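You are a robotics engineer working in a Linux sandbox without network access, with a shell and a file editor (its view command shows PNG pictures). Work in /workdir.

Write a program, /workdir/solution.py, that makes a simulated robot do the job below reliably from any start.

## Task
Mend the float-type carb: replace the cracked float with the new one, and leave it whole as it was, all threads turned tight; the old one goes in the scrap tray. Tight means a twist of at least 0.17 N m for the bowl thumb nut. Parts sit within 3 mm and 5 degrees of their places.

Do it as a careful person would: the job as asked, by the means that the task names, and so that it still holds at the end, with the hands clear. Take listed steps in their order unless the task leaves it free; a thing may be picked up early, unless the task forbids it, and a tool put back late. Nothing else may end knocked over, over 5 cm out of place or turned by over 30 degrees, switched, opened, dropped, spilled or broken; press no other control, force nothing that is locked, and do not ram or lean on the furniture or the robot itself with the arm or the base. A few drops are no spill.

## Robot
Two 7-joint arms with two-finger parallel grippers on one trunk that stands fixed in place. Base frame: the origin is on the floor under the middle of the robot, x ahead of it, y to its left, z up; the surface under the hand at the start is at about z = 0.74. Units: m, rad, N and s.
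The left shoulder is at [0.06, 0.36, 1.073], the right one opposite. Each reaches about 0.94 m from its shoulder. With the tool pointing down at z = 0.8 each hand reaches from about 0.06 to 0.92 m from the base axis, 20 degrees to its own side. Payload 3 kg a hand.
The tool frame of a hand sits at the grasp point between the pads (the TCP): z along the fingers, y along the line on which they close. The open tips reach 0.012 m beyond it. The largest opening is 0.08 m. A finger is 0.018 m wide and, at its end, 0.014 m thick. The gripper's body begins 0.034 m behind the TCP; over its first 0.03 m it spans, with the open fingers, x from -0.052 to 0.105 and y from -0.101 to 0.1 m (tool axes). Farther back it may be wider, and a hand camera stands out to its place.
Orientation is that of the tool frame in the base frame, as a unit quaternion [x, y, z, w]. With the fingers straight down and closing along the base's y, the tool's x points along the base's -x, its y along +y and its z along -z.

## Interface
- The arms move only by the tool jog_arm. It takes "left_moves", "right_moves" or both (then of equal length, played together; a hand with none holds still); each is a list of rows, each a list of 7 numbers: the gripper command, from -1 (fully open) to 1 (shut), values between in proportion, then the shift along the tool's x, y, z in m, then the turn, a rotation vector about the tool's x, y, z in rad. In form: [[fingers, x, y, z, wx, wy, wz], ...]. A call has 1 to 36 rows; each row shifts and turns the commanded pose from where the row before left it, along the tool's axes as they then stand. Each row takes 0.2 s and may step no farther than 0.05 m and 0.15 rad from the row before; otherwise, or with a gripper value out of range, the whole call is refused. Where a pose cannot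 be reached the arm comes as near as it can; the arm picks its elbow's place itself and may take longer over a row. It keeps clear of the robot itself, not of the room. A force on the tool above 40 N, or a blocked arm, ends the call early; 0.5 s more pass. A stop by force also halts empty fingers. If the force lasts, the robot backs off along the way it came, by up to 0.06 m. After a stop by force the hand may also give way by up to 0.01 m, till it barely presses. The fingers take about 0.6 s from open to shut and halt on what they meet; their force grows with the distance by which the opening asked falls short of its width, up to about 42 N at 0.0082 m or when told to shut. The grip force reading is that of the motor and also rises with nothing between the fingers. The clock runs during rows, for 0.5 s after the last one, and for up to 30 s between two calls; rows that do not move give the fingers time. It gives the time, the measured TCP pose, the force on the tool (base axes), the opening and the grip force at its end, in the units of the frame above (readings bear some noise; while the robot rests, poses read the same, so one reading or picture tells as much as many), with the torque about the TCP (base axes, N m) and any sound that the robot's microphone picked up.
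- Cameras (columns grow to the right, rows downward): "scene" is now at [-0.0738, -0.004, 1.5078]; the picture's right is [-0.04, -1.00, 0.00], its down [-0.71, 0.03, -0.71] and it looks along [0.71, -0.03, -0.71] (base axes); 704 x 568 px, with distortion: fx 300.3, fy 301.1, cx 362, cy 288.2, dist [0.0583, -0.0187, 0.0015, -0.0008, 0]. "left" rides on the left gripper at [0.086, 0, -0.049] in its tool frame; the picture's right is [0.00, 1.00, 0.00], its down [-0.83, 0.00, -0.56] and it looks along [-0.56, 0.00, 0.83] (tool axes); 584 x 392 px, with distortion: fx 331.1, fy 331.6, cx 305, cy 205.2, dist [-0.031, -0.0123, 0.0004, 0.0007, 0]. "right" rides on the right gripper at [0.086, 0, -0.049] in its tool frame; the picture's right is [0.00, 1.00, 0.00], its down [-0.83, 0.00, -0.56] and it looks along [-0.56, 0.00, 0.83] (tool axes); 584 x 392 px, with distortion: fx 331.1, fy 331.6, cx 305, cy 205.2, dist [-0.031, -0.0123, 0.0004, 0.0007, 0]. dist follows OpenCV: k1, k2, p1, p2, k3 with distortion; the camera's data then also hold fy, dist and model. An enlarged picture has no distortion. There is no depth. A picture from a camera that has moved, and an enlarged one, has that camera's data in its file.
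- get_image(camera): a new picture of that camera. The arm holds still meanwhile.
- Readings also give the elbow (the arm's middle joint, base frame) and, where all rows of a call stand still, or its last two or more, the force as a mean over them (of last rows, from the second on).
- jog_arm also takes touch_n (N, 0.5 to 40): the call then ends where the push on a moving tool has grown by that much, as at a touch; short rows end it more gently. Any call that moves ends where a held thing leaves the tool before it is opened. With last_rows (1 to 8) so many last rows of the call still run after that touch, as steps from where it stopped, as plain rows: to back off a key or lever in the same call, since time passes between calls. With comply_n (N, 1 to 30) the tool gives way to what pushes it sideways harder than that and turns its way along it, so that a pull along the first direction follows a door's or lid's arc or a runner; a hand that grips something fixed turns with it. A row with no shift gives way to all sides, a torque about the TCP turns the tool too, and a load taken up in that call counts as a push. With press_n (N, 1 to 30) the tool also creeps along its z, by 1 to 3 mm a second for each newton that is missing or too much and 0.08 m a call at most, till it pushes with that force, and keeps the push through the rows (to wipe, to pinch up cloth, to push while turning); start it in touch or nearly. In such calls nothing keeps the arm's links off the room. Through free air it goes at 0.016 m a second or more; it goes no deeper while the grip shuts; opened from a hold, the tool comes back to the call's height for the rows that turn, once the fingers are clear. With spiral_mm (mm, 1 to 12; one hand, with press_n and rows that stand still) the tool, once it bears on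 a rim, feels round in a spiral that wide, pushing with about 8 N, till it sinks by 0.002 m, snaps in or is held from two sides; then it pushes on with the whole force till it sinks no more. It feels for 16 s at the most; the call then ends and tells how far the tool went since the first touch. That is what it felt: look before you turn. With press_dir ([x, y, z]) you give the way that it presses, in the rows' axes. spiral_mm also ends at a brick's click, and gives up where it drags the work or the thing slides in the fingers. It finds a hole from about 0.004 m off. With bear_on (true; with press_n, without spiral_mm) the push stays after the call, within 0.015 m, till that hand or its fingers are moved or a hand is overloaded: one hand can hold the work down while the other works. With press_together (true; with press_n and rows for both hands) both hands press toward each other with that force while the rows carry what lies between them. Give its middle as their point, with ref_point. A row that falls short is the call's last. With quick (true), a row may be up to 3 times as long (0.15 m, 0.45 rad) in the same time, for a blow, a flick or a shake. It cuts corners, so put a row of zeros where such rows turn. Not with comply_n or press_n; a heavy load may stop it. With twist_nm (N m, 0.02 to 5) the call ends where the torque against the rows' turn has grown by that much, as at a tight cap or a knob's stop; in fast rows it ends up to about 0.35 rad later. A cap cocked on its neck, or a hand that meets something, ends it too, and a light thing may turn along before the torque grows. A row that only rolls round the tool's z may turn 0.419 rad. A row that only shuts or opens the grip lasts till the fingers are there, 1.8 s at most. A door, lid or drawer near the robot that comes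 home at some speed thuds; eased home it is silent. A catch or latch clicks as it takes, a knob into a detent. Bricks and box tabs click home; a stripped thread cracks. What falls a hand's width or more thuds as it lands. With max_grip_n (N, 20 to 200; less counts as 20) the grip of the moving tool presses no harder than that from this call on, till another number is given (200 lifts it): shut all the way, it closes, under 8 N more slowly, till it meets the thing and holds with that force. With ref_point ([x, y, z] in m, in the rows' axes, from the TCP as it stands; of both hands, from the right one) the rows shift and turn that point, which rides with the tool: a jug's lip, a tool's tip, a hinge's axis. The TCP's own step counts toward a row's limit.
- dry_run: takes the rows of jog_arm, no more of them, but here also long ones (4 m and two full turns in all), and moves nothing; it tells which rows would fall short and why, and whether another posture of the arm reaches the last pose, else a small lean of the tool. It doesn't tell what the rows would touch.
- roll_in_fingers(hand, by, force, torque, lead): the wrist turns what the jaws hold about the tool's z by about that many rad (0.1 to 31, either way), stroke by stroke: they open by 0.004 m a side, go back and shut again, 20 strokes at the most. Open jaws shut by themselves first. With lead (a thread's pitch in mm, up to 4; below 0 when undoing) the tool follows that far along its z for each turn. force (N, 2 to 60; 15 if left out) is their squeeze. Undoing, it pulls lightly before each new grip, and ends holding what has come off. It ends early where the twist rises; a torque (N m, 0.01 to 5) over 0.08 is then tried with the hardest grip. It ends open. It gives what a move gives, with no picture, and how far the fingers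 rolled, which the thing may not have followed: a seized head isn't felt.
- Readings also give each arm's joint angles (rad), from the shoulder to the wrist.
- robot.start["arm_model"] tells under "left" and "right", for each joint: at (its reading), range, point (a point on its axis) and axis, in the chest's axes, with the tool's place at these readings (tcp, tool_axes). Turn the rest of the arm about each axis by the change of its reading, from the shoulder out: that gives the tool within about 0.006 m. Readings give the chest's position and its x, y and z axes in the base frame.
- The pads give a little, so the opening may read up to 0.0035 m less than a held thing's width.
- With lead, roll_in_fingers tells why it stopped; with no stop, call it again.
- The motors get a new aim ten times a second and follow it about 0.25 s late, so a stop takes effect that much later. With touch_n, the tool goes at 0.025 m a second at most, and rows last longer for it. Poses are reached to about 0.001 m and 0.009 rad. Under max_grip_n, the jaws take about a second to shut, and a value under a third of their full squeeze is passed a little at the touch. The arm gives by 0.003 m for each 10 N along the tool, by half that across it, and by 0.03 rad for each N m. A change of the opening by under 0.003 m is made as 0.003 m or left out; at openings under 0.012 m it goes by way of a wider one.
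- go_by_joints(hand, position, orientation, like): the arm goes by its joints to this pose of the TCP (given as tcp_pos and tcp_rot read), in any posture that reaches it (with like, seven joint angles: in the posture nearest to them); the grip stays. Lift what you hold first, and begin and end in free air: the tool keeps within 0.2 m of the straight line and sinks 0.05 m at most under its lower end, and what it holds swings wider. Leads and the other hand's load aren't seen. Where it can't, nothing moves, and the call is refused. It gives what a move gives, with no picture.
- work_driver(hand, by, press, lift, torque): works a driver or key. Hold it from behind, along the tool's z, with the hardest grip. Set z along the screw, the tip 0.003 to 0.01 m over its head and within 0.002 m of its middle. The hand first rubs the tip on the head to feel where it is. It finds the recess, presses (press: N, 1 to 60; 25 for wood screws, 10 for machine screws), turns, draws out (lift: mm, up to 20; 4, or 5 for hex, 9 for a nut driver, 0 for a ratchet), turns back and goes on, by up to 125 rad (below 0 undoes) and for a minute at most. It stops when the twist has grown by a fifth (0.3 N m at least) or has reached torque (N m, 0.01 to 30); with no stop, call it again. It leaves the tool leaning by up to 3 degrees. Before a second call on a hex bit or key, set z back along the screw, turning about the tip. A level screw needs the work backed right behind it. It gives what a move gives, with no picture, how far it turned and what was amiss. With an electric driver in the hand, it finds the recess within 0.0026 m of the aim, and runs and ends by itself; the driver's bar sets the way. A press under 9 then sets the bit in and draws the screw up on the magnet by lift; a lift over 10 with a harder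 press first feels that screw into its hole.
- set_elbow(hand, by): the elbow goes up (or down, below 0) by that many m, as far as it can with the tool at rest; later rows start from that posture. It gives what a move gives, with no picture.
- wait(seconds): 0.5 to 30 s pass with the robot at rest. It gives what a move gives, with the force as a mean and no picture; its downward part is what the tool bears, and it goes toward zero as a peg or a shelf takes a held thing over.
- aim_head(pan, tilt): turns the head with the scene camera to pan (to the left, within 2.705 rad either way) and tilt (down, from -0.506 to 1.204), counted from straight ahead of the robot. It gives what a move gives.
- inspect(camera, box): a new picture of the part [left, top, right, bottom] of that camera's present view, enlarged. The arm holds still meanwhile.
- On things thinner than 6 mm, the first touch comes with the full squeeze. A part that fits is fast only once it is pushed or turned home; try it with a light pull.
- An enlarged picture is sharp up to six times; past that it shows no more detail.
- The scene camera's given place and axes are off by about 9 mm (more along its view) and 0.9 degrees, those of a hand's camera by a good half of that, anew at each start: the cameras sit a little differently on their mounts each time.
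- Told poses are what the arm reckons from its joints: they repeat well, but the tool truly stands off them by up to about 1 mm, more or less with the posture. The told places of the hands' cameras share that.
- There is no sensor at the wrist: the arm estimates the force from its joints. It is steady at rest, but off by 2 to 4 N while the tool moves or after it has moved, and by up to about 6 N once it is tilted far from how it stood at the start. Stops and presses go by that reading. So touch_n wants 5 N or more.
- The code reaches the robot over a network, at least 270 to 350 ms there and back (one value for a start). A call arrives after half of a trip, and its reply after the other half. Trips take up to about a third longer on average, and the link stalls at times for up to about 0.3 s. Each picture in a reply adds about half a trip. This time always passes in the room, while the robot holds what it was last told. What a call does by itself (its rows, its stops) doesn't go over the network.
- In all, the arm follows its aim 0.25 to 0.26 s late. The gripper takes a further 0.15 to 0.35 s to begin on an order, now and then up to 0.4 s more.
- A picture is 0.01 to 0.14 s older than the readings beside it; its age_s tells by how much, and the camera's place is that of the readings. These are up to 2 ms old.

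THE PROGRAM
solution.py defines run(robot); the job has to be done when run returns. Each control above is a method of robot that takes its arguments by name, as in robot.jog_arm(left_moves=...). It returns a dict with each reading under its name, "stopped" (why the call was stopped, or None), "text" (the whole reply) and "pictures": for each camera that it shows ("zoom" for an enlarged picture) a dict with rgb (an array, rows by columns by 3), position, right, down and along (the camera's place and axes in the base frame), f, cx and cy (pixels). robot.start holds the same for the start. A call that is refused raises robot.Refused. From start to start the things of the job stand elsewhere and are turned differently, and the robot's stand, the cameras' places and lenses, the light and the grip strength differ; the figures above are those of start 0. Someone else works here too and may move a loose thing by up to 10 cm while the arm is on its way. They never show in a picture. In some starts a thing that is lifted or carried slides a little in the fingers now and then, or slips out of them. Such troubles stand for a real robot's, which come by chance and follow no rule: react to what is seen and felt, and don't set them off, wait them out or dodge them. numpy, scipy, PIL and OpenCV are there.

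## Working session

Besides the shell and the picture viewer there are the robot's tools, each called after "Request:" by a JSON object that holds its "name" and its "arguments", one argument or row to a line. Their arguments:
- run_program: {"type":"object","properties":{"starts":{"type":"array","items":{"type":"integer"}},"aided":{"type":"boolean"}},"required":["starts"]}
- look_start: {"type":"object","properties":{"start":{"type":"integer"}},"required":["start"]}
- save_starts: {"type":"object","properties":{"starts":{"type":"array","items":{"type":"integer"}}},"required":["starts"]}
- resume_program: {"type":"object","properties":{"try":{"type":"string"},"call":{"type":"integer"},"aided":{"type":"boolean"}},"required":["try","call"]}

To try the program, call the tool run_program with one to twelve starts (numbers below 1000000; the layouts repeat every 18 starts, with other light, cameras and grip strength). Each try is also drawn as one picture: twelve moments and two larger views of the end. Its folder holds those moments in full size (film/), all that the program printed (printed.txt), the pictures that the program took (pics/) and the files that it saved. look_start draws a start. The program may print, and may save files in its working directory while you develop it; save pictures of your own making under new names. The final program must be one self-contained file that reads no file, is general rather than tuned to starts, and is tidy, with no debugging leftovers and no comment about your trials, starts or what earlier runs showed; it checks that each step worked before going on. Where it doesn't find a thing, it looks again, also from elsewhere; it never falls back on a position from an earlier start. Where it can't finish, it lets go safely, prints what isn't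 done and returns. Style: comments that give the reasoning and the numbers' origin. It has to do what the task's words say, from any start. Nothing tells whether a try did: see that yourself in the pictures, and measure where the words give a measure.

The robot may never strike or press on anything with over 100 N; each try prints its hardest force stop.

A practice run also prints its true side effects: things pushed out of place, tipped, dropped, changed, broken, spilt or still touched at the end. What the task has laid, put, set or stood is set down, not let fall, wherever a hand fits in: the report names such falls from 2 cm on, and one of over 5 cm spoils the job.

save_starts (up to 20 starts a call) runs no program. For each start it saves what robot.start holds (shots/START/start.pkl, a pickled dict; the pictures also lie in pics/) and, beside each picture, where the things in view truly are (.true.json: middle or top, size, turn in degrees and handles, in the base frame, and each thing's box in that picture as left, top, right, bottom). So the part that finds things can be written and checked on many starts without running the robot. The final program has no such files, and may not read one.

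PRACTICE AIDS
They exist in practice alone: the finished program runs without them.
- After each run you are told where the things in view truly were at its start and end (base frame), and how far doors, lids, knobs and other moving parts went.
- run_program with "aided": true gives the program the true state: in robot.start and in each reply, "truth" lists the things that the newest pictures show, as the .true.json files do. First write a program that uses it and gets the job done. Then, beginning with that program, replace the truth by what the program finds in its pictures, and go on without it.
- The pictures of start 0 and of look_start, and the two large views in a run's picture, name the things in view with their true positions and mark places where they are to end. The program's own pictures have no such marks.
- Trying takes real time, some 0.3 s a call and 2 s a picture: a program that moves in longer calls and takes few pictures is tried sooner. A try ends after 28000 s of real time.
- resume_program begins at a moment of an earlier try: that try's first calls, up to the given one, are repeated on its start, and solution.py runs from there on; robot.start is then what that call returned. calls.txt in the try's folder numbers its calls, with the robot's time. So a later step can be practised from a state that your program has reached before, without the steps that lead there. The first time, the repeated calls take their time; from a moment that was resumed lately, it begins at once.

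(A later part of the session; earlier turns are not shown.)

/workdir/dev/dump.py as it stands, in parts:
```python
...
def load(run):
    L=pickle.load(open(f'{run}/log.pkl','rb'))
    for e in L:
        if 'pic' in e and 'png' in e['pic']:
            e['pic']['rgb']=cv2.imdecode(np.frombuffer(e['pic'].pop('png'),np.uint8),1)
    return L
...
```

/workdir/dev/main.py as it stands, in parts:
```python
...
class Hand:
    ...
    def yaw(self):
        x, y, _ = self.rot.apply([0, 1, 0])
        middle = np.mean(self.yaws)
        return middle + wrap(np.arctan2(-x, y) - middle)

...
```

```bash
cd /workdir; wc -l dev/e*.py; for i in 8 9 10 11; do echo "--- e$i"; cat dev/e$i.py | cut -c1-200; done; for r in 007 008 009 010; do echo "== $r"; tail -25 runs/${r}_start0/printed.txt | cut -c1-170; done
```

```text
   22 dev/e1.py
  135 dev/e10.py
   27 dev/e11.py
   56 dev/e12.py
  104 dev/e13.py
   26 dev/e2.py
   55 dev/e3.py
   19 dev/e4.py
   73 dev/e5.py
   34 dev/e6.py
   28 dev/e7.py
   28 dev/e8.py
   63 dev/e9.py
   14 dev/ed.py
  684 total
--- e8
def run(robot):
    x=X(robot); h='left'; x.g[h]=1
    def T(n=['bowl thumb nut'],box=None): return x.truth(h,names=n,box=box)
    def stroke(a,g,step,**k):
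        n=int(np.ceil(abs(a)/step-1e-6))
        return x.rows(h,[[g,0,0,0,0,0,a/n]]*n,f'stroke {a} {k}',**k)
    for i in range(6):
        stroke(-0.1,1,0.02); T()
    print('tighten again')
    for i in range(12):
        stroke(0.1,1,0.02); T()
    stroke(1.0,1,0.1); T()
    print('twist levels on the tight nut')
    for tw in [0.2,0.3,0.4,0.5,0.6]:
        x.grip(h,0.034)
        y=(x.pose(h)[1]*D.inv()).as_rotvec()[2]
        stroke(y-0.5,x.g[h],0.3)
        print('free:'); stroke(1.0,x.g[h],0.1,twist_nm=tw)
        x.grip(h,0)
        stroke(1.0,1,0.1,twist_nm=tw); T()
    print('undo')
    x.grip(h,0.034); x.grip(h,0)
    for i in range(8):
        stroke(-0.1,1,0.02); T()
    print('pull')
    for i in range(8):
        x.rows(h,[[1,0,0,-0.002,0,0,0]],'pull')
        if x.r['stopped']: break
--- e9
def run(robot):
    x=X(robot); r=np.radians
    tr={t['name']:t for t in robot.start['truth'] if 'centre' in t}
    C=np.array(tr['float bowl']['centre'][:2]); Fl=np.array(tr['new float']['centre'][:2])
    h='left' if C[1]>0.01 or (abs(C[1])<0.01 and Fl[1]>0) else 'right'; o='right' if h=='left' else 'left'
    sg=1 if h=='left' else -1
    log=[]
    def proj(p,P):
        v=np.array(P)-p['position']; z=v@p['along']; return np.array([p['f']*(v@p['right'])/z+p['cx'],p['f']*(v@p['down'])/z+p['cy']]),z
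    def cam(h):
        p,R=x.pose(h); M=R.as_matrix()
        return dict(position=p+M@[0.086,0,-0.049],right=M[:,1],down=M@[-0.828,0,-0.561],along=M@[-0.561,0,0.828],f=331.,cx=305.,cy=205.)
    def shot(tag,c,P=None,half=0.05,box=None):
        if P is not None:
            uv,z=proj(cam(c),P); w=331*half/z
            uv=np.clip(uv,[1.49*w,w],[584-1.49*w,392-w])
            box=[max(0,int(uv[0]-1.49*w)),max(0,int(uv[1]-w)),min(584,int(uv[0]+1.49*w)),min(392,int(uv[1]+w))]
        q=robot.get_image(camera=c) if box is None else robot.inspect(camera=c,box=box)
        p=dict(list(q['pictures'].values())[0]); 
        import cv2
        p['png']=cv2.imencode('.png',p.pop('rgb'))[1].tobytes()
        log.append(dict(tag=tag,cam=c,pic=p,truth=q['truth'],read={k:v for k,v in x.r.items() if k not in('pictures','truth')}))
        return {t['name']:t for t in q['truth'] if 'centre' in t}
    def to(p,R=D,**k): x.move(h,p,R,**k)
    x.move(o,[0.42,-sg*0.46,1.08],D)
    to([0.42,sg*0.46,1.08])
    shot('scene','scene')
    shot('scenezoom','scene',box=[230,200,480,400])
    to([C[0]-0.06,C[1]-0.02,1.03]); shot('st0',h)
    to([C[0]-0.06,C[1]+0.02,1.03]); shot('st1',h)
    for k,(yaw,z,tilt) in enumerate([(0,0.92,0),(0,0.89,0),(-90*sg,0.89,0),(-180*sg,0.89,0),(-90*sg,0.95,0),(0,0.89,-0.5)]):
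        to([C[0]+0.08*tilt,C[1],z],Rot.from_rotvec([0,tilt,0])*down(r(yaw)*0.995))
        shot(f'cal{k}',h,[*C,0.80],0.055)
    to([C[0]-0.05,C[1],0.93])
    S={'left':np.array([0.06,0.36]),'right':np.array([0.06,-0.36])}
    if np.linalg.norm(Fl-S[h])>0.78:
        to([0.42,sg*0.46,1.08]); h,o=o,h; sg=-sg
    b=np.degrees(np.arctan2(*(C-Fl)[::-1]))
    ys=[(b+a+180)%360-180 for a in (50,130,-50,-130)] if np.linalg.norm(C-Fl)<0.15 else [0]
    y=r(min(ys,key=abs))
    to([*Fl,0.93],down(y),g=-0.5)
    t=shot('fl0',h); Fl=np.array(t['new float']['centre'][:2])
    to([*Fl,0.875],down(y))
    t=shot('fl1',h,[*Fl,0.755],0.04); Fl=np.array(t['new float']['centre'][:2])
    spots=[np.array([0.45,0.05]),np.array([0.47,-0.07])]
    for i in range(5):
        to([*Fl,0.875],down(y)); to([*Fl,0.761],down(y),step=0.025)
        x.grip(h,0)
        def chk(tag):
            t=shot(tag,h,box=[160,192,450,392]).get('new float'); p,R=x.pose(h)
            print('   HELD',tag,None if t is None else (R.inv().apply(np.array(t['centre'])-p).round(4),t['centre'],t['yaw'],t['tilt']),x.r[h+'_gripper_width'])
            return t
        chk('grip')
        to([*Fl,0.88],down(y)); chk('up')
        Fl=spots[i%2]; y=0
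        to([*Fl,0.88],down(y)); chk('over')
        if x.r[h+'_gripper_width']>0.03:
            to([*Fl,0.775]); to([*Fl,0.75],touch_n=6)
        x.grip(h,0.06)
        to([*Fl,0.90]); t=shot('down',h).get('new float'); print('   DOWN',t)
        if t is None or t['tilt']>20: break
        Fl=np.array(t['centre'][:2])
    pickle.dump(log,open('log.pkl','wb'))
--- e10
from ed import Ed
with Ed() as e:
    # support check
    e.rep("""                if miss < 0.002 and (abs(agreement) if part.reversible else agreement) > 0.96:
                    self.note_pose(part, middle, first.axis + np.sign(agreement) * second.axis)
                    return True
        return False

    def note_pose(self, part, middle, axis):
        axis = axis / np.copysign(np.linalg.norm(axis), axis[2] if part.reversible else 1)
        part.axis, part.disturbed = UP if axis[2] > np.cos(0.08) else axis, False
        part.pos = middle - part.waist * part.axis
        gap = part.base[2] - self.floor(middle)
        if gap < 0.004:
            part.pos = part.pos - gap * UP
""", """                if miss < 0.002 and (abs(agreement) if part.reversible else agreement) > 0.96 \\
                        and self.note_pose(part, middle, first.axis + np.sign(agreement) * second.axis):
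                    return True
        return False

    def note_pose(self, part, middle, axis):
        \"\"\"Notes a pose if a part can lie so: on the bench or on the carb, and not in the tray's wall.\"\"\"
        axis = axis / np.copysign(np.linalg.norm(axis), axis[2] if part.reversible else 1)
        axis = UP if axis[2] > np.cos(0.08) else axis
        lowest = middle[2] - part.depth(axis)
        gap = lowest - self.floor(middle)
        borne = lowest > self.table - 0.004 and (gap < 0.007 or apart(middle, self.carb) < 0.04)
        if not borne or abs(self.from_tray(middle) - TRAY_SIDE / 2) < 0.007:
            return False
        part.axis, part.disturbed = axis, False
        part.pos = middle - part.waist * axis - (gap if abs(gap) < 0.004 else 0) * UP
        return True
""")
    e.rep("""    def in_tray(self, pos):
        return self.tray is not None and abs(about_z(-self.tray[1]).apply(pos - self.tray[0])[:2]).max() < 0.04
""", """    def from_tray(self, pos):
        \"\"\"The distance from the tray's middle, measured square to its walls.\"\"\"
        middle, turn = self.tray
        return abs(about_z(-turn).apply(pos - middle)[:2]).max()

    def in_tray(self, pos):
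        return self.from_tray(pos) < TRAY_SIDE / 2 - 0.008
""")
    e.rep("""        shapes = [self.carb + about_z(self.facing).apply(np.concatenate(body))]
        if self.tray:
            half = TRAY_SIDE / 2
            shapes += [self.tray[0] + about_z(self.tray[1]).apply(polyline(rectangle(-half, half, half, z), 0.004)[0])
                       for z in (TRAY_RIM / 2, TRAY_RIM)]
""", """        body += [circle(0.005, 8) + [x, y, 0.012] for x, y in product((-0.031, 0.031), (-0.049, 0.049))]
        half = TRAY_SIDE / 2
        walls = [polyline(rectangle(-half, half, half, z), 0.004)[0] for z in (TRAY_RIM / 2, TRAY_RIM)]
        shapes = [self.carb + about_z(self.facing).apply(np.concatenate(body)),
                  self.tray[0] + about_z(self.tray[1]).apply(np.concatenate(walls))]
""")
    e.rep("""            known = [(self.carb, 0.06)] + [(p.pos, p.radius + 0.012) for p in self.parts if p.pos is not None]
            for middle, radius in known + ([(self.tray[0], 0.08)] if self.tray else []):
""", """            known = [(p.pos, p.radius + 0.012) for p in self.parts if p.pos is not None]
            for middle, radius in known + [(self.carb, 0.06), (self.tray[0], 0.08)]:
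""")
    # no grasps through known things
    e.rep("""        points, options = self.obstacles(part.base, part), []
""", """        points, options = self.obstacles(part.base, part), []
        fixed = self.known_shapes(part)
        fixed = fixed[fixed[:, 2] > part.base[2] + 0.02]
""")
    e.rep("""            room = clearance(points, pos, rot, part.width + 0.014)
""", """            room = clearance(points, pos, rot, part.width + 0.014)
            if room < 0 and clearance(fixed, pos, rot, part.width + 0.014) < -0.003:
                continue
""")
    e.between("""        self.tried.append((part.pos, hand, yaw, tilt))
""", """        if part is self.washer:
""", """        hand.set_opening(part.width + 0.014)
        self.travel(at(grasp_point(part, yaw, tilt), self.table + TRAVEL), yaw, tilt)
        # A part that was found again where a close look had missed it is only hidden from here.
        hidden = any(apart(place, part.pos) < 0.003 for place in self.missed)
        if not hidden and not self.measure(part):
            self.missed.append(part.pos)
            return False
        self.tried.append((part.pos, hand, yaw, tilt))
        pos = grasp_point(part, yaw, tilt)
        if not hand.feel_to(at(pos, part.middle[2] + part.depth(-part.axis) + finger_depth(tilt) + 0.012)):
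            return False
        if not hidden:
            _, sighting = self.look_closely(part)
            if sighting is None or apart(sighting.pos, part.pos) > 0.002:
                self.missed.append(self.tried.pop()[0])
                return False
        if not hand.feel_to(pos + 0.003 * UP):
            return False
""")
    e.rep("self.surveys, self.tried, self.tight = [], [], False", "self.surveys, self.tried, self.missed, self.tight = [], [], [], False")
    e.rep("        self.tried = []\n        for attempt", "        self.tried, self.missed = [], []\n        for attempt")
    e.between("""    def run(self):
""", """def run(robot):
""", """    def learn_place(self):
        self.measure_carb()
        self.find_tray()
        self.find(self.new)
        self.obstacles(self.carb + [-0.14, 0, 0], None)

    def withdraw(self):
        \"\"\"Lays down what is still held and takes the hand clear.\"\"\"
        hand = self.hand
        if hand is None:
            return
        if hand.load:
            with suppress(Stuck, Dropped, self.robot.Refused):
                self.park(hand.load)
        if hand.load:
            hand.load = None
            hand.rise(self.table + TRAVEL)
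            hand.feel_to(at(self.carb, hand.pos[2]) + [-0.15, 0, 0])
            hand.touch_down(hand.pos[2] - self.table)
        hand.jaws(max(hand.width + 0.008, 0.03))
        self.rest(hand)


""")
    i=e.s.index("def run(robot):\n")
    e.s=e.s[:i]+'''def run(robot):
    job = Job(robot)
    steps = [(job.nut, 'bench'), (job.washer, 'bench'), (job.bowl, 'bench'), (job.old, 'tray'),
             (job.new, 'carb'), (job.bowl, 'carb'), (job.washer, 'carb'), (job.nut, 'carb')]
    try:
        job.learn_place()
        while steps:
            job.bring(*steps[0])
            del steps[0]
        print('The new float is in, the thumb nut is tight and the cracked float lies in the scrap tray.')
    except (Stuck, robot.Refused) as trouble:
        print(f'Stopped: {trouble}. Not done:', ', '.join(f'{part.name} to the {goal}' for part, goal in steps))
    job.withdraw()
'''
    e.rep("from dataclasses import dataclass\n","from contextlib import suppress\nfrom dataclasses import dataclass\n")
--- e11
from ed import Ed
with Ed() as e:
    e.rep("""    return max((s for s in sightings if s.edges > least and s.colour > 0.4),
""","""    return max((s for s in sightings if s.edges > least and s.colour > np.interp(s.edges, [0.6, 0.72], [0.4, 0.1])),
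""")
    e.rep("""        for half_turns, *offset in CALIBRATION:
            yaw = -hand.side * np.pi * half_turns
""","""        aside = next(self.asides)
        for done, (half_turns, *offset) in enumerate(CALIBRATION):
            yaw = hand.side * (aside - np.pi * half_turns)
""")
    e.rep("""            elif not sights:
                break
        hand.calibrated = len(sights) >= len(CALIBRATION) - 1 and worst < 5
        if not hand.calibrated:
            hand.mount = np.zeros(6)
            return None
""","""            elif done - len(sights) >= 2:
                break
        hand.calibrated = len(sights) >= len(CALIBRATION) - 2 and worst < 5
        if not hand.calibrated:
            hand.mount = np.zeros(6)
            return None
""")
    e.rep("        aside = next(self.asides)\n","        aside = next(hand.asides)\n")
    e.rep("        self.mount, self.calibrated, self.wood = np.zeros(6), False, None\n","        self.mount, self.calibrated, self.wood = np.zeros(6), False, None\n        self.asides = cycle((0.0, 0.
    e.rep("from itertools import product","from itertools import cycle, product")
== 007
[372.8] jog_arm  ->[0.55 0.08 0.88] p=[0.5492 0.0806 0.8808] rv=[-0.002 -0.006  0.004] F=[1.1, -2.2, 0.4] T=[0.42, 0.03, 0.05] w=0.0398 gf=0.1 stop=None
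[374.2] jog_arm  ->[0.55  0.08  0.765] p=[0.5507 0.0794 0.765 ] rv=[0.002 0.006 0.004] F=[1.1, -0.8, 0.9] T=[0.04, 0.22, 0.03] w=0.0398 gf=0.0 stop=None
[376.0] jog_arm  ->[0.55  0.08  0.745] p=[0.5504 0.0793 0.7524] rv=[ 0.002  0.004 -0.006] F=[1.7, -2.0, 1.9] T=[0.13, 0.13, 0.24] w=0.0398 gf=0.1 stop=stopped in row 1 (l
      | stopped in row 1 (left hand): the force on the tool changed by as much as was asked; the commanded pose now lies on the row's line, as far along as the tool got
[377.6] jog_arm grip 0 p=[0.5497 0.0799 0.7525] rv=[ 0.002  0.004 -0.006] F=[0.6, -3.4, 0.9] T=[0.34, 0.04, 0.13] w=0.0186 gf=41.8 stop=None
      T fiber washer [0.55, 0.08, 0.742] -89.0 0 [0.74, 0.744]
[379.6] jog_arm  ->[0.55 0.08 0.88] p=[0.5493 0.0807 0.8795] rv=[0.    0.    0.004] F=[1.8, -0.8, 0.9] T=[0.16, 0.19, 0.0] w=0.0186 gf=41.9 stop=None
[381.3] jog_arm  ->[0.67 0.05 0.87] p=[0.6706 0.0493 0.8706] rv=[-0.002 -0.002  0.004] F=[0.5, -3.2, 2.0] T=[0.14, 0.03, 0.11] w=0.0186 gf=42.0 stop=None
      T fiber washer [0.671, 0.049, 0.86] -89.0 0 [0.858, 0.862]
      T fiber washer [0.671, 0.049, 0.86] -89.0 0 [0.858, 0.862]
[383.9] jog_arm  ->[0.67 0.05 0.84] p=[0.6699 0.0497 0.8581] rv=[-0.002  0.    -0.006] F=[-0.2, -1.7, 0.8] T=[0.19, 0.15, -0.03] w=0.0184 gf=41.6 stop=stopped in row 1 (l
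      | stopped in row 1 (left hand): the force on the tool changed by as much as was asked; the commanded pose now lies on the row's line, as far along as the tool got
      T fiber washer [0.671, 0.049, 0.848] -90.0 0 [0.846, 0.85]
[386.0] jog_arm grip 0.035 p=[0.6702 0.0493 0.8586] rv=[-0.002 -0.002 -0.006] F=[1.2, -2.1, 1.2] T=[0.23, 0.14, -0.06] w=0.0354 gf=0.0 stop=None
[387.0] jog_arm  ->[0.67 0.05 0.88] p=[0.6698 0.0501 0.8792] rv=[-0.002 -0.002  0.004] F=[0.7, -2.6, -0.8] T=[0.3, -0.04, 0.05] w=0.0354 gf=0.1 stop=None
      T fiber washer [0.67, 0.05, 0.839] -88.0 0 [0.837, 0.841]
[389.1] jog_arm  ->[0.55 0.15 0.88] p=[0.5495 0.15   0.8815] rv=[ 0.004 -0.002  0.004] F=[0.0, -1.8, 0.6] T=[0.26, -0.05, 0.08] w=0.0396 gf=0.0 stop=None
[390.8] jog_arm  ->[0.55  0.15  0.755] p=[0.5503 0.15   0.7552] rv=[-0.002  0.004 -0.006] F=[0.6, -1.6, 0.7] T=[0.2, 0.14, 0.0] w=0.0396 gf=0.0 stop=None
[392.4] jog_arm grip 0 p=[0.5502 0.1501 0.7551] rv=[-0.002  0.004 -0.006] F=[0.8, -1.3, 0.7] T=[0.15, 0.16, 0.03] w=0.0 gf=32.6 stop=None
[394.2] jog_arm  ->[0.55 0.15 0.88] p=[0.5501 0.1497 0.8795] rv=[ 0.006 -0.004  0.004] F=[-0.5, -2.3, 1.5] T=[0.23, 0.02, -0.01] w=0.0 gf=32.0 stop=None
[395.8] jog_arm  ->[0.67 0.05 0.87] p=[0.6693 0.0496 0.8699] rv=[-0.002  0.006 -0.004] F=[0.2, -2.0, 0.6] T=[0.13, 0.11, 0.09] w=0.0 gf=32.4 stop=None
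      T bowl thumb nut [0.642, 0.144, 0.747] 16.0 0 [0.74, 0.754]
[398.0] jog_arm  ->[0.67 0.05 0.85] p=[0.6701 0.0497 0.8592] rv=[-0.006  0.004 -0.002] F=[1.3, -0.6, 1.2] T=[0.03, 0.12, 0.1] w=0.0 gf=32.6 stop=stopped in row 1 (left ha
      | stopped in row 1 (left hand): the force on the tool changed by as much as was asked; the commanded pose now lies on the row's line, as far along as the tool got
      T bowl thumb nut [0.642, 0.144, 0.747] 16.0 0 [0.74, 0.754]
== 008
[490.4] jog_arm stroke 4.0 p=[0.6702 0.0499 0.8509] rv=[ 0.0062  0.     -3.1056] F=[1.3, -1.9, 3.4] T=[0.23, 0.13, 0.08] w=0.023 gf=42.0 stop=None
      T bowl thumb nut [0.67, 0.05, 0.848] -157.0 0 [0.841, 0.855]
[492.5] jog_arm grip 0.034 p=[0.6698 0.0503 0.8504] rv=[ 0.0093  0.     -3.1016] F=[1.7, -2.7, 1.1] T=[0.27, 0.06, 0.13] w=0.034 gf=0.1 stop=None
[495.3] jog_arm stroke -4.0 p=[0.6697 0.0498 0.8495] rv=[ 0.0041 -0.0062  0.9112] F=[1.3, -0.3, 0.6] T=[0.1, 0.15, 0.08] w=0.034 gf=0.0 stop=None
[496.9] jog_arm grip 0 p=[0.6697 0.0496 0.8498] rv=[ 0.0041 -0.0062  0.9004] F=[1.2, -0.4, 1.5] T=[0.1, 0.16, 0.15] w=0.0235 gf=42.1 stop=None
[499.0] jog_arm stroke 4.0 p=[0.6701 0.0497 0.8496] rv=[ 0.0021 -0.0021 -1.015 ] F=[5.6, -3.3, 0.3] T=[0.14, 0.31, 0.2] w=0.023 gf=42.1 stop=stopped in row 7 (left hand):
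      | stopped in row 7 (left hand): the torque grew by the amount asked; the commanded pose is now the measured one
      T bowl thumb nut [0.67, 0.05, 0.847] 110.0 0 [0.84, 0.854]
[501.3] wait  p=[0.6701 0.0497 0.8496] rv=[ 0.0042 -0.0021 -1.015 ] F=[7.3, -5.1, 0.3] T=[0.22, 0.32, 0.28] w=0.023 gf=42.1 stop=None
[502.3] jog_arm stroke 0.05 p=[0.6699 0.0501 0.8496] rv=[ 0.0021 -0.0021 -1.0561] F=[2.4, -3.1, 0.6] T=[0.13, 0.04, 0.37] w=0.023 gf=42.1 stop=None
      T bowl thumb nut [0.67, 0.05, 0.847] 110.0 0 [0.84, 0.854]
[503.7] jog_arm stroke 0.05 p=[0.6699 0.0502 0.8496] rv=[ 0.0021  0.     -1.1055] F=[-2.1, -1.1, 2.5] T=[0.13, -0.06, 0.32] w=0.0232 gf=42.3 stop=None
      T bowl thumb nut [0.67, 0.05, 0.847] 109.0 0 [0.84, 0.854]
[505.2] jog_arm stroke 0.05 p=[0.6699 0.0502 0.8496] rv=[ 0.0021  0.     -1.1549] F=[-0.3, -2.5, 0.9] T=[0.24, 0.03, 0.25] w=0.0232 gf=41.8 stop=None
      T bowl thumb nut [0.67, 0.05, 0.847] 109.0 0 [0.84, 0.854]
[506.6] jog_arm stroke 0.05 p=[0.6699 0.0502 0.8496] rv=[ 0.     -0.0021 -1.2082] F=[-0.2, -1.9, 3.0] T=[0.19, 0.15, 0.11] w=0.0235 gf=42.1 stop=None
      T bowl thumb nut [0.67, 0.05, 0.847] 109.0 0 [0.84, 0.854]
[508.1] jog_arm stroke 0.05 p=[0.6699 0.0501 0.8496] rv=[ 0.     -0.0021 -1.2598] F=[-0.4, -1.5, 1.1] T=[0.15, -0.08, 0.11] w=0.0235 gf=42.1 stop=None
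      T bowl thumb nut [0.67, 0.05, 0.847] 109.0 0 [0.84, 0.854]
[509.6] jog_arm stroke 0.05 p=[0.6699 0.0503 0.8496] rv=[ 0.0022 -0.0043 -1.3126] F=[-0.5, -2.7, 0.2] T=[0.26, -0.04, 0.06] w=0.0235 gf=41.9 stop=None
      T bowl thumb nut [0.67, 0.05, 0.847] 108.0 0 [0.84, 0.854]
[511.1] jog_arm stroke 0.05 p=[0.6699 0.0503 0.8496] rv=[ 0.0022 -0.0043 -1.361 ] F=[1.6, -1.7, -0.4] T=[0.17, 0.19, 0.12] w=0.0232 gf=41.8 stop=None
      T bowl thumb nut [0.67, 0.05, 0.847] 108.0 0 [0.84, 0.854]
[512.6] jog_arm stroke 0.05 p=[0.6699 0.0502 0.8496] rv=[ 0.     -0.0022 -1.4151] F=[2.2, -2.3, -0.1] T=[0.27, 0.22, 0.09] w=0.023 gf=41.8 stop=None
      T bowl thumb nut [0.67, 0.05, 0.847] 108.0 0 [0.84, 0.854]
== 009
[599.2] jog_arm stroke -0.5 {'twist_nm': 0.25} p=[0.67   0.0499 0.8496] rv=[-0.002 -0.008 -0.281] F=[0.2, -1.9, 0.9] T=[0.33, 0.04, 0.07] w=0.0232 gf=41.8 stop=stopped in
      | stopped in row 2 (left hand): the torque grew by the amount asked; the commanded pose is now the measured one
      T bowl thumb nut [0.67, 0.05, 0.847] 111.0 0 [0.84, 0.854]
[601.1] jog_arm grip 0.034 p=[0.67   0.0499 0.8496] rv=[-0.002  -0.008  -0.2829] F=[0.4, -2.0, 0.6] T=[0.24, 0.06, 0.09] w=0.0343 gf=0.0 stop=None
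[602.5] jog_arm stroke -0.06 {} p=[0.67   0.0498 0.8495] rv=[ 0.     -0.008  -0.2244] F=[2.3, -2.0, 1.5] T=[0.29, 0.21, 0.17] w=0.0343 gf=0.0 stop=None
[604.1] jog_arm grip 0 p=[0.67   0.0499 0.8496] rv=[ 0.     -0.008  -0.2244] F=[1.7, -0.7, 1.7] T=[0.29, 0.1, 0.18] w=0.0235 gf=42.1 stop=None
[605.4] jog_arm stroke -0.5 {'twist_nm': 0.3} p=[0.67   0.0499 0.8496] rv=[ 0.     -0.008  -0.2105] F=[0.3, -3.0, 2.0] T=[0.47, 0.03, 0.28] w=0.0235 gf=42.1 stop=stopped 
      | stopped in row 3 (left hand): the torque grew by the amount asked; the commanded pose is now the measured one
      T bowl thumb nut [0.67, 0.05, 0.847] 112.0 0 [0.84, 0.854]
[607.3] jog_arm grip 0.034 p=[0.67   0.0499 0.8496] rv=[ 0.     -0.008  -0.2125] F=[0.3, -2.6, 1.7] T=[0.33, 0.06, 0.12] w=0.0345 gf=0.1 stop=None
[608.7] jog_arm stroke -0.06 {} p=[0.6703 0.0503 0.8494] rv=[ 0.     -0.008  -0.1562] F=[2.5, -2.4, 0.4] T=[0.3, 0.31, 0.01] w=0.0345 gf=0.0 stop=None
[610.3] jog_arm grip 0 p=[0.6702 0.0499 0.8495] rv=[ 0.     -0.008  -0.1562] F=[0.8, -1.6, 2.0] T=[0.23, 0.36, 0.03] w=0.0235 gf=42.2 stop=None
[618.5] jog_arm stroke -0.5 {'twist_nm': 0.4} p=[0.6703 0.05   0.8494] rv=[ 0.     -0.008   0.3375] F=[0.8, -1.9, 1.3] T=[0.37, 0.12, -0.12] w=0.023 gf=42.1 stop=None
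      T bowl thumb nut [0.67, 0.05, 0.847] 121.0 0 [0.84, 0.854]
[620.6] jog_arm stroke -1.0 {} p=[0.6701 0.0501 0.8496] rv=[-0.0065 -0.0022  1.3498] F=[0.8, -1.2, 1.6] T=[0.17, 0.08, 0.0] w=0.023 gf=42.3 stop=None
      T bowl thumb nut [0.67, 0.05, 0.848] 179.0 0 [0.841, 0.855]
[636.2] roll_in_fingers  p=[0.6701 0.05   0.8493] rv=[ 0.     -0.0022  1.3938] F=[0.2, -2.3, -0.2] T=[0.29, -0.06, -0.04] w=0.0361 gf=0.0 stop=the twist at the wrist rose
      | fingers rolled: 0.733
      | strokes: 2
      | stopped: the twist at the wrist rose to the torque asked for
      T bowl thumb nut [0.67, 0.05, 0.847] 125.0 0 [0.84, 0.854]
[646.2] roll_in_fingers  p=[0.6697 0.0506 0.8488] rv=[ 0.0022  0.     -1.6047] F=[0.2, -0.4, 1.5] T=[0.07, -0.05, 0.04] w=0.0366 gf=0.0 stop=None
      | fingers rolled: 3.002
      | strokes: 2
      T bowl thumb nut [0.67, 0.05, 0.847] 123.0 0 [0.84, 0.854]
== 010
[118.4] jog_arm stroke -0.1 {} p=[0.6701 0.0499 0.8548] rv=[ 0.0022  0.0022 -1.4051] F=[0.4, -1.6, 0.1] T=[0.25, 0.06, -0.17] w=0.023 gf=42.3 stop=None
      T bowl thumb nut [0.67, 0.05, 0.847] -125.0 0 [0.84, 0.854]
[120.7] jog_arm stroke -0.1 {} p=[0.67   0.0501 0.8548] rv=[ 0.      0.     -1.3142] F=[2.6, -0.7, 1.2] T=[0.08, 0.15, -0.28] w=0.023 gf=42.0 stop=None
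      T bowl thumb nut [0.67, 0.05, 0.847] -123.0 0 [0.84, 0.854]
[122.9] jog_arm stroke -0.1 {} p=[0.67   0.0501 0.8548] rv=[ 0.0021  0.0021 -1.2098] F=[-0.2, -0.5, 3.8] T=[0.1, 0.17, -0.38] w=0.023 gf=41.7 stop=None
      T bowl thumb nut [0.67, 0.05, 0.847] -118.0 0 [0.84, 0.854]
[125.2] jog_arm stroke -0.1 {} p=[0.6699 0.0501 0.8548] rv=[ 0.      0.     -1.1055] F=[0.7, -1.6, 1.3] T=[0.24, 0.09, -0.22] w=0.023 gf=41.8 stop=None
      T bowl thumb nut [0.67, 0.05, 0.847] -112.0 0 [0.84, 0.854]
[127.5] jog_arm stroke -0.1 {} p=[0.6699 0.0501 0.8548] rv=[ 0.0021  0.0021 -1.0033] F=[0.3, -3.4, 0.5] T=[0.51, 0.01, -0.07] w=0.023 gf=42.0 stop=None
      T bowl thumb nut [0.67, 0.05, 0.847] -106.0 0 [0.84, 0.854]
[129.8] jog_arm stroke -0.1 {} p=[0.6699 0.0501 0.8548] rv=[ 0.      0.0021 -0.9067] F=[2.1, -1.8, 1.2] T=[0.17, 0.26, -0.1] w=0.023 gf=41.8 stop=None
      T bowl thumb nut [0.67, 0.05, 0.847] -100.0 0 [0.84, 0.854]
[132.0] jog_arm stroke -0.1 {} p=[0.6699 0.05   0.8548] rv=[ 0.      0.     -0.7993] F=[0.4, -1.9, 1.3] T=[0.07, 0.15, 0.01] w=0.023 gf=41.8 stop=None
      T bowl thumb nut [0.67, 0.05, 0.847] -94.0 0 [0.84, 0.854]
[134.3] jog_arm stroke -0.1 {} p=[0.6699 0.05   0.8548] rv=[ 0.      0.002  -0.6979] F=[1.2, -2.7, 0.9] T=[0.4, 0.03, -0.01] w=0.023 gf=41.7 stop=None
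      T bowl thumb nut [0.67, 0.05, 0.847] -88.0 0 [0.84, 0.854]
pull
[135.8] jog_arm pull p=[0.6699 0.05   0.8548] rv=[ 0.      0.002  -0.6979] F=[1.9, -3.5, -3.9] T=[0.37, -0.01, 0.01] w=0.023 gf=42.2 stop=None
[136.8] jog_arm pull p=[0.6699 0.05   0.8548] rv=[ 0.      0.002  -0.6979] F=[2.5, -3.6, -9.3] T=[0.3, 0.04, 0.05] w=0.023 gf=41.7 stop=None
[137.8] jog_arm pull p=[0.6699 0.05   0.8548] rv=[ 0.      0.002  -0.6979] F=[2.5, -3.9, -14.9] T=[0.26, 0.01, 0.03] w=0.023 gf=42.3 stop=None
[138.8] jog_arm pull p=[0.6698 0.05   0.8549] rv=[ 0.002   0.0041 -0.7004] F=[2.9, -4.5, -20.2] T=[0.29, 0.05, -0.03] w=0.023 gf=41.7 stop=None
[139.8] jog_arm pull p=[0.6698 0.0501 0.8566] rv=[ 0.      0.0041 -0.6979] F=[2.1, -3.1, -21.1] T=[0.25, 0.12, -0.07] w=0.023 gf=41.8 stop=None
[140.8] jog_arm pull p=[0.6697 0.05   0.8587] rv=[ 0.      0.0041 -0.7004] F=[0.6, -3.2, -20.1] T=[0.31, 0.06, -0.13] w=0.023 gf=41.9 stop=None
[141.8] jog_arm pull p=[0.6696 0.0503 0.8613] rv=[ 0.      0.0041 -0.6979] F=[2.3, -3.2, -20.5] T=[0.28, 0.15, -0.19] w=0.0228 gf=42.2 stop=None
[142.8] jog_arm pull p=[0.6696 0.0504 0.8628] rv=[ 0.      0.0041 -0.6979] F=[2.6, -3.4, -20.6] T=[0.31, 0.23, -0.2] w=0.0225 gf=41.9 stop=None
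```

```bash
cd /workdir; cat > dev/nutang.py <<'E'
import sys,glob,re,numpy as np
for pat in sys.argv[1:]:
  for r in sorted(glob.glob(f'/workdir/runs/{pat}*/log.txt')):
    L=open(r).read().split('\n')
    i=max(k for k,l in enumerate(L) if '> put_on thumb nut' in l)
    ny=[float(re.search(r'yaw([-0-9.]+) tilt',l).group(1)) for l in L[:i] if 'thumb nut' in l and 'TRUE' in l][-1]
    hy=[float(re.search(r' y([-0-9.]+) ax',l).group(1)) for l in L[:i] if ' . ' in l][-1]
    j=next(k for k,l in enumerate(L) if k>i and '> screw_on' in l)
    ey=[float(re.search(r' y([-0-9.]+) ax',l).group(1)) for l in L[:j] if ' . ' in l][-1]
    e=ny+np.degrees(ey-hy)
    fs=[float(re.search(r'yaw([-0-9.]+) tilt',l).group(1)) for l in L[j:] if 'spot_on_stud thumb nut' in l]
    print(r.split('/')[-2],[round((f-e+180)%360-180) for f in fs],end='; ')
E
python dev/nutang.py 029 034 035
```

```text
029_start101 [1, 1]; 029_start102 [3, 3]; 029_start103 [10, 5]; 029_start104 [32, 3]; 029_start105 [-6, -6]; 029_start106 [22, 11]; 029_start107 [25, 5]; 029_start108 [8, 5]; 029_start109 [26, 5]; 029_start110 [6, 0]; Traceback (most recent call last):
  File "/workdir/dev/nutang.py", line 5, in <module>
    i=max(k for k,l in enumerate(L) if '> put_on thumb nut' in l)
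ValueError: max() iterable argument is empty
```

```bash
cd /workdir; python dev/nutang.py 034 035
```

```text
034_start113 [10, 1]; 034_start114 [-107, 22, 5]; 034_start115 [7, 2]; 034_start116 [45, -2]; 034_start117 [-127, 14, 5]; 034_start118 [17, 5]; 034_start119 [43, -1]; 034_start120 [6, 3]; 034_start121 [47, 10]; 034_start122 [4, -8]; 034_start123 [20, 7]; 034_start124 [150, 24, 7]; 035_start125 [1, -7]; 035_start126 [30, 7]; 035_start127 [31, 6]; 035_start128 [10, 3]; 035_start129 [29, 6]; 035_start130 [3, 2]; 
```

```bash
cd /workdir/dev; cp main.py main_035.py; python - <<'E'
import pickle,numpy as np
s=pickle.load(open('/workdir/shots/0/start.pkl','rb'))
m=s['arm_model']['left']
for k,v in m.items(): print(k,np.round(np.array(v),3).tolist())
from scipy.spatial import KDTree
p=np.zeros((0,3)); print(KDTree(p).query_ball_point(p,0.013,return_length=True))
E
python - <<'E'
import json,glob
for f in sorted(glob.glob('/workdir/shots/[0-3]/pics/*scene*.true.json')):
    j=json.load(open(f))['things']
    for t in j:
        if 'peg' in t['name'] or 'leaflet' in t['name']: print({k:v for k,v in t.items() if k!='box'})
    break
E
```

```text
at [0.073, -0.057, 0.019, 2.144, 0.001, 1.054, 0.091]
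range [[-2.862, 2.862], [-1.728, 1.728], [-2.862, 2.862], [0.105, 3.037], [-2.862, 2.862], [-0.576, 3.124], [-3.648, 2.077]]
point [[0.06, 0.36, 0.0], [0.06, 0.36, 0.0], [0.042, 0.361, 0.316], [0.124, 0.354, 0.32], [0.497, 0.319, 0.202], [0.497, 0.319, 0.202], [0.585, 0.311, 0.095]]
axis [[0.0, 0.0, -1.0], [0.073, 0.997, 0.0], [0.056, -0.004, -0.998], [0.092, 0.996, 0.001], [-0.866, 0.079, 0.494], [0.092, 0.996, 0.0], [-0.0, -0.0, 1.0]]Traceback (most recent call last):
    return bound(*args, **kwds)
numpy._core._exceptions._UFuncOutputCastingError: Cannot cast ufunc 'multiply' output from dtype('float64') to dtype('bool') with casting rule 'same_kind'

During handling of the above exception, another exception occurred:

Traceback (most recent call last):
  File "<stdin>", line 4, in <module>
numpy._core._exceptions._UFuncOutputCastingError: Cannot cast ufunc 'multiply' output from dtype('float64') to dtype('bool') with casting rule 'same_kind'
```

```bash
cd /workdir/dev; python - <<'E'
import pickle,numpy as np,json,glob
from scipy.spatial import KDTree
p=np.zeros((0,3)); print(KDTree(p).query_ball_point(p,0.013,return_length=True))
b,c=np.unique(np.round(p/0.006),axis=0,return_counts=True); q=b[c>=6]*0.006; print(q[KDTree(q).query_ball_point(q,0.013,return_length=True)>=4].shape)
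j=json.load(open(sorted(glob.glob('/workdir/shots/0/pics/*scene*.true.json'))[0]))['things']
for t in j:
    if 'peg' in t['name'] or 'leaflet' in t['name']: print({k:v for k,v in t.items() if k!='box'})
E
```

```text
[]
(0, 3)
```

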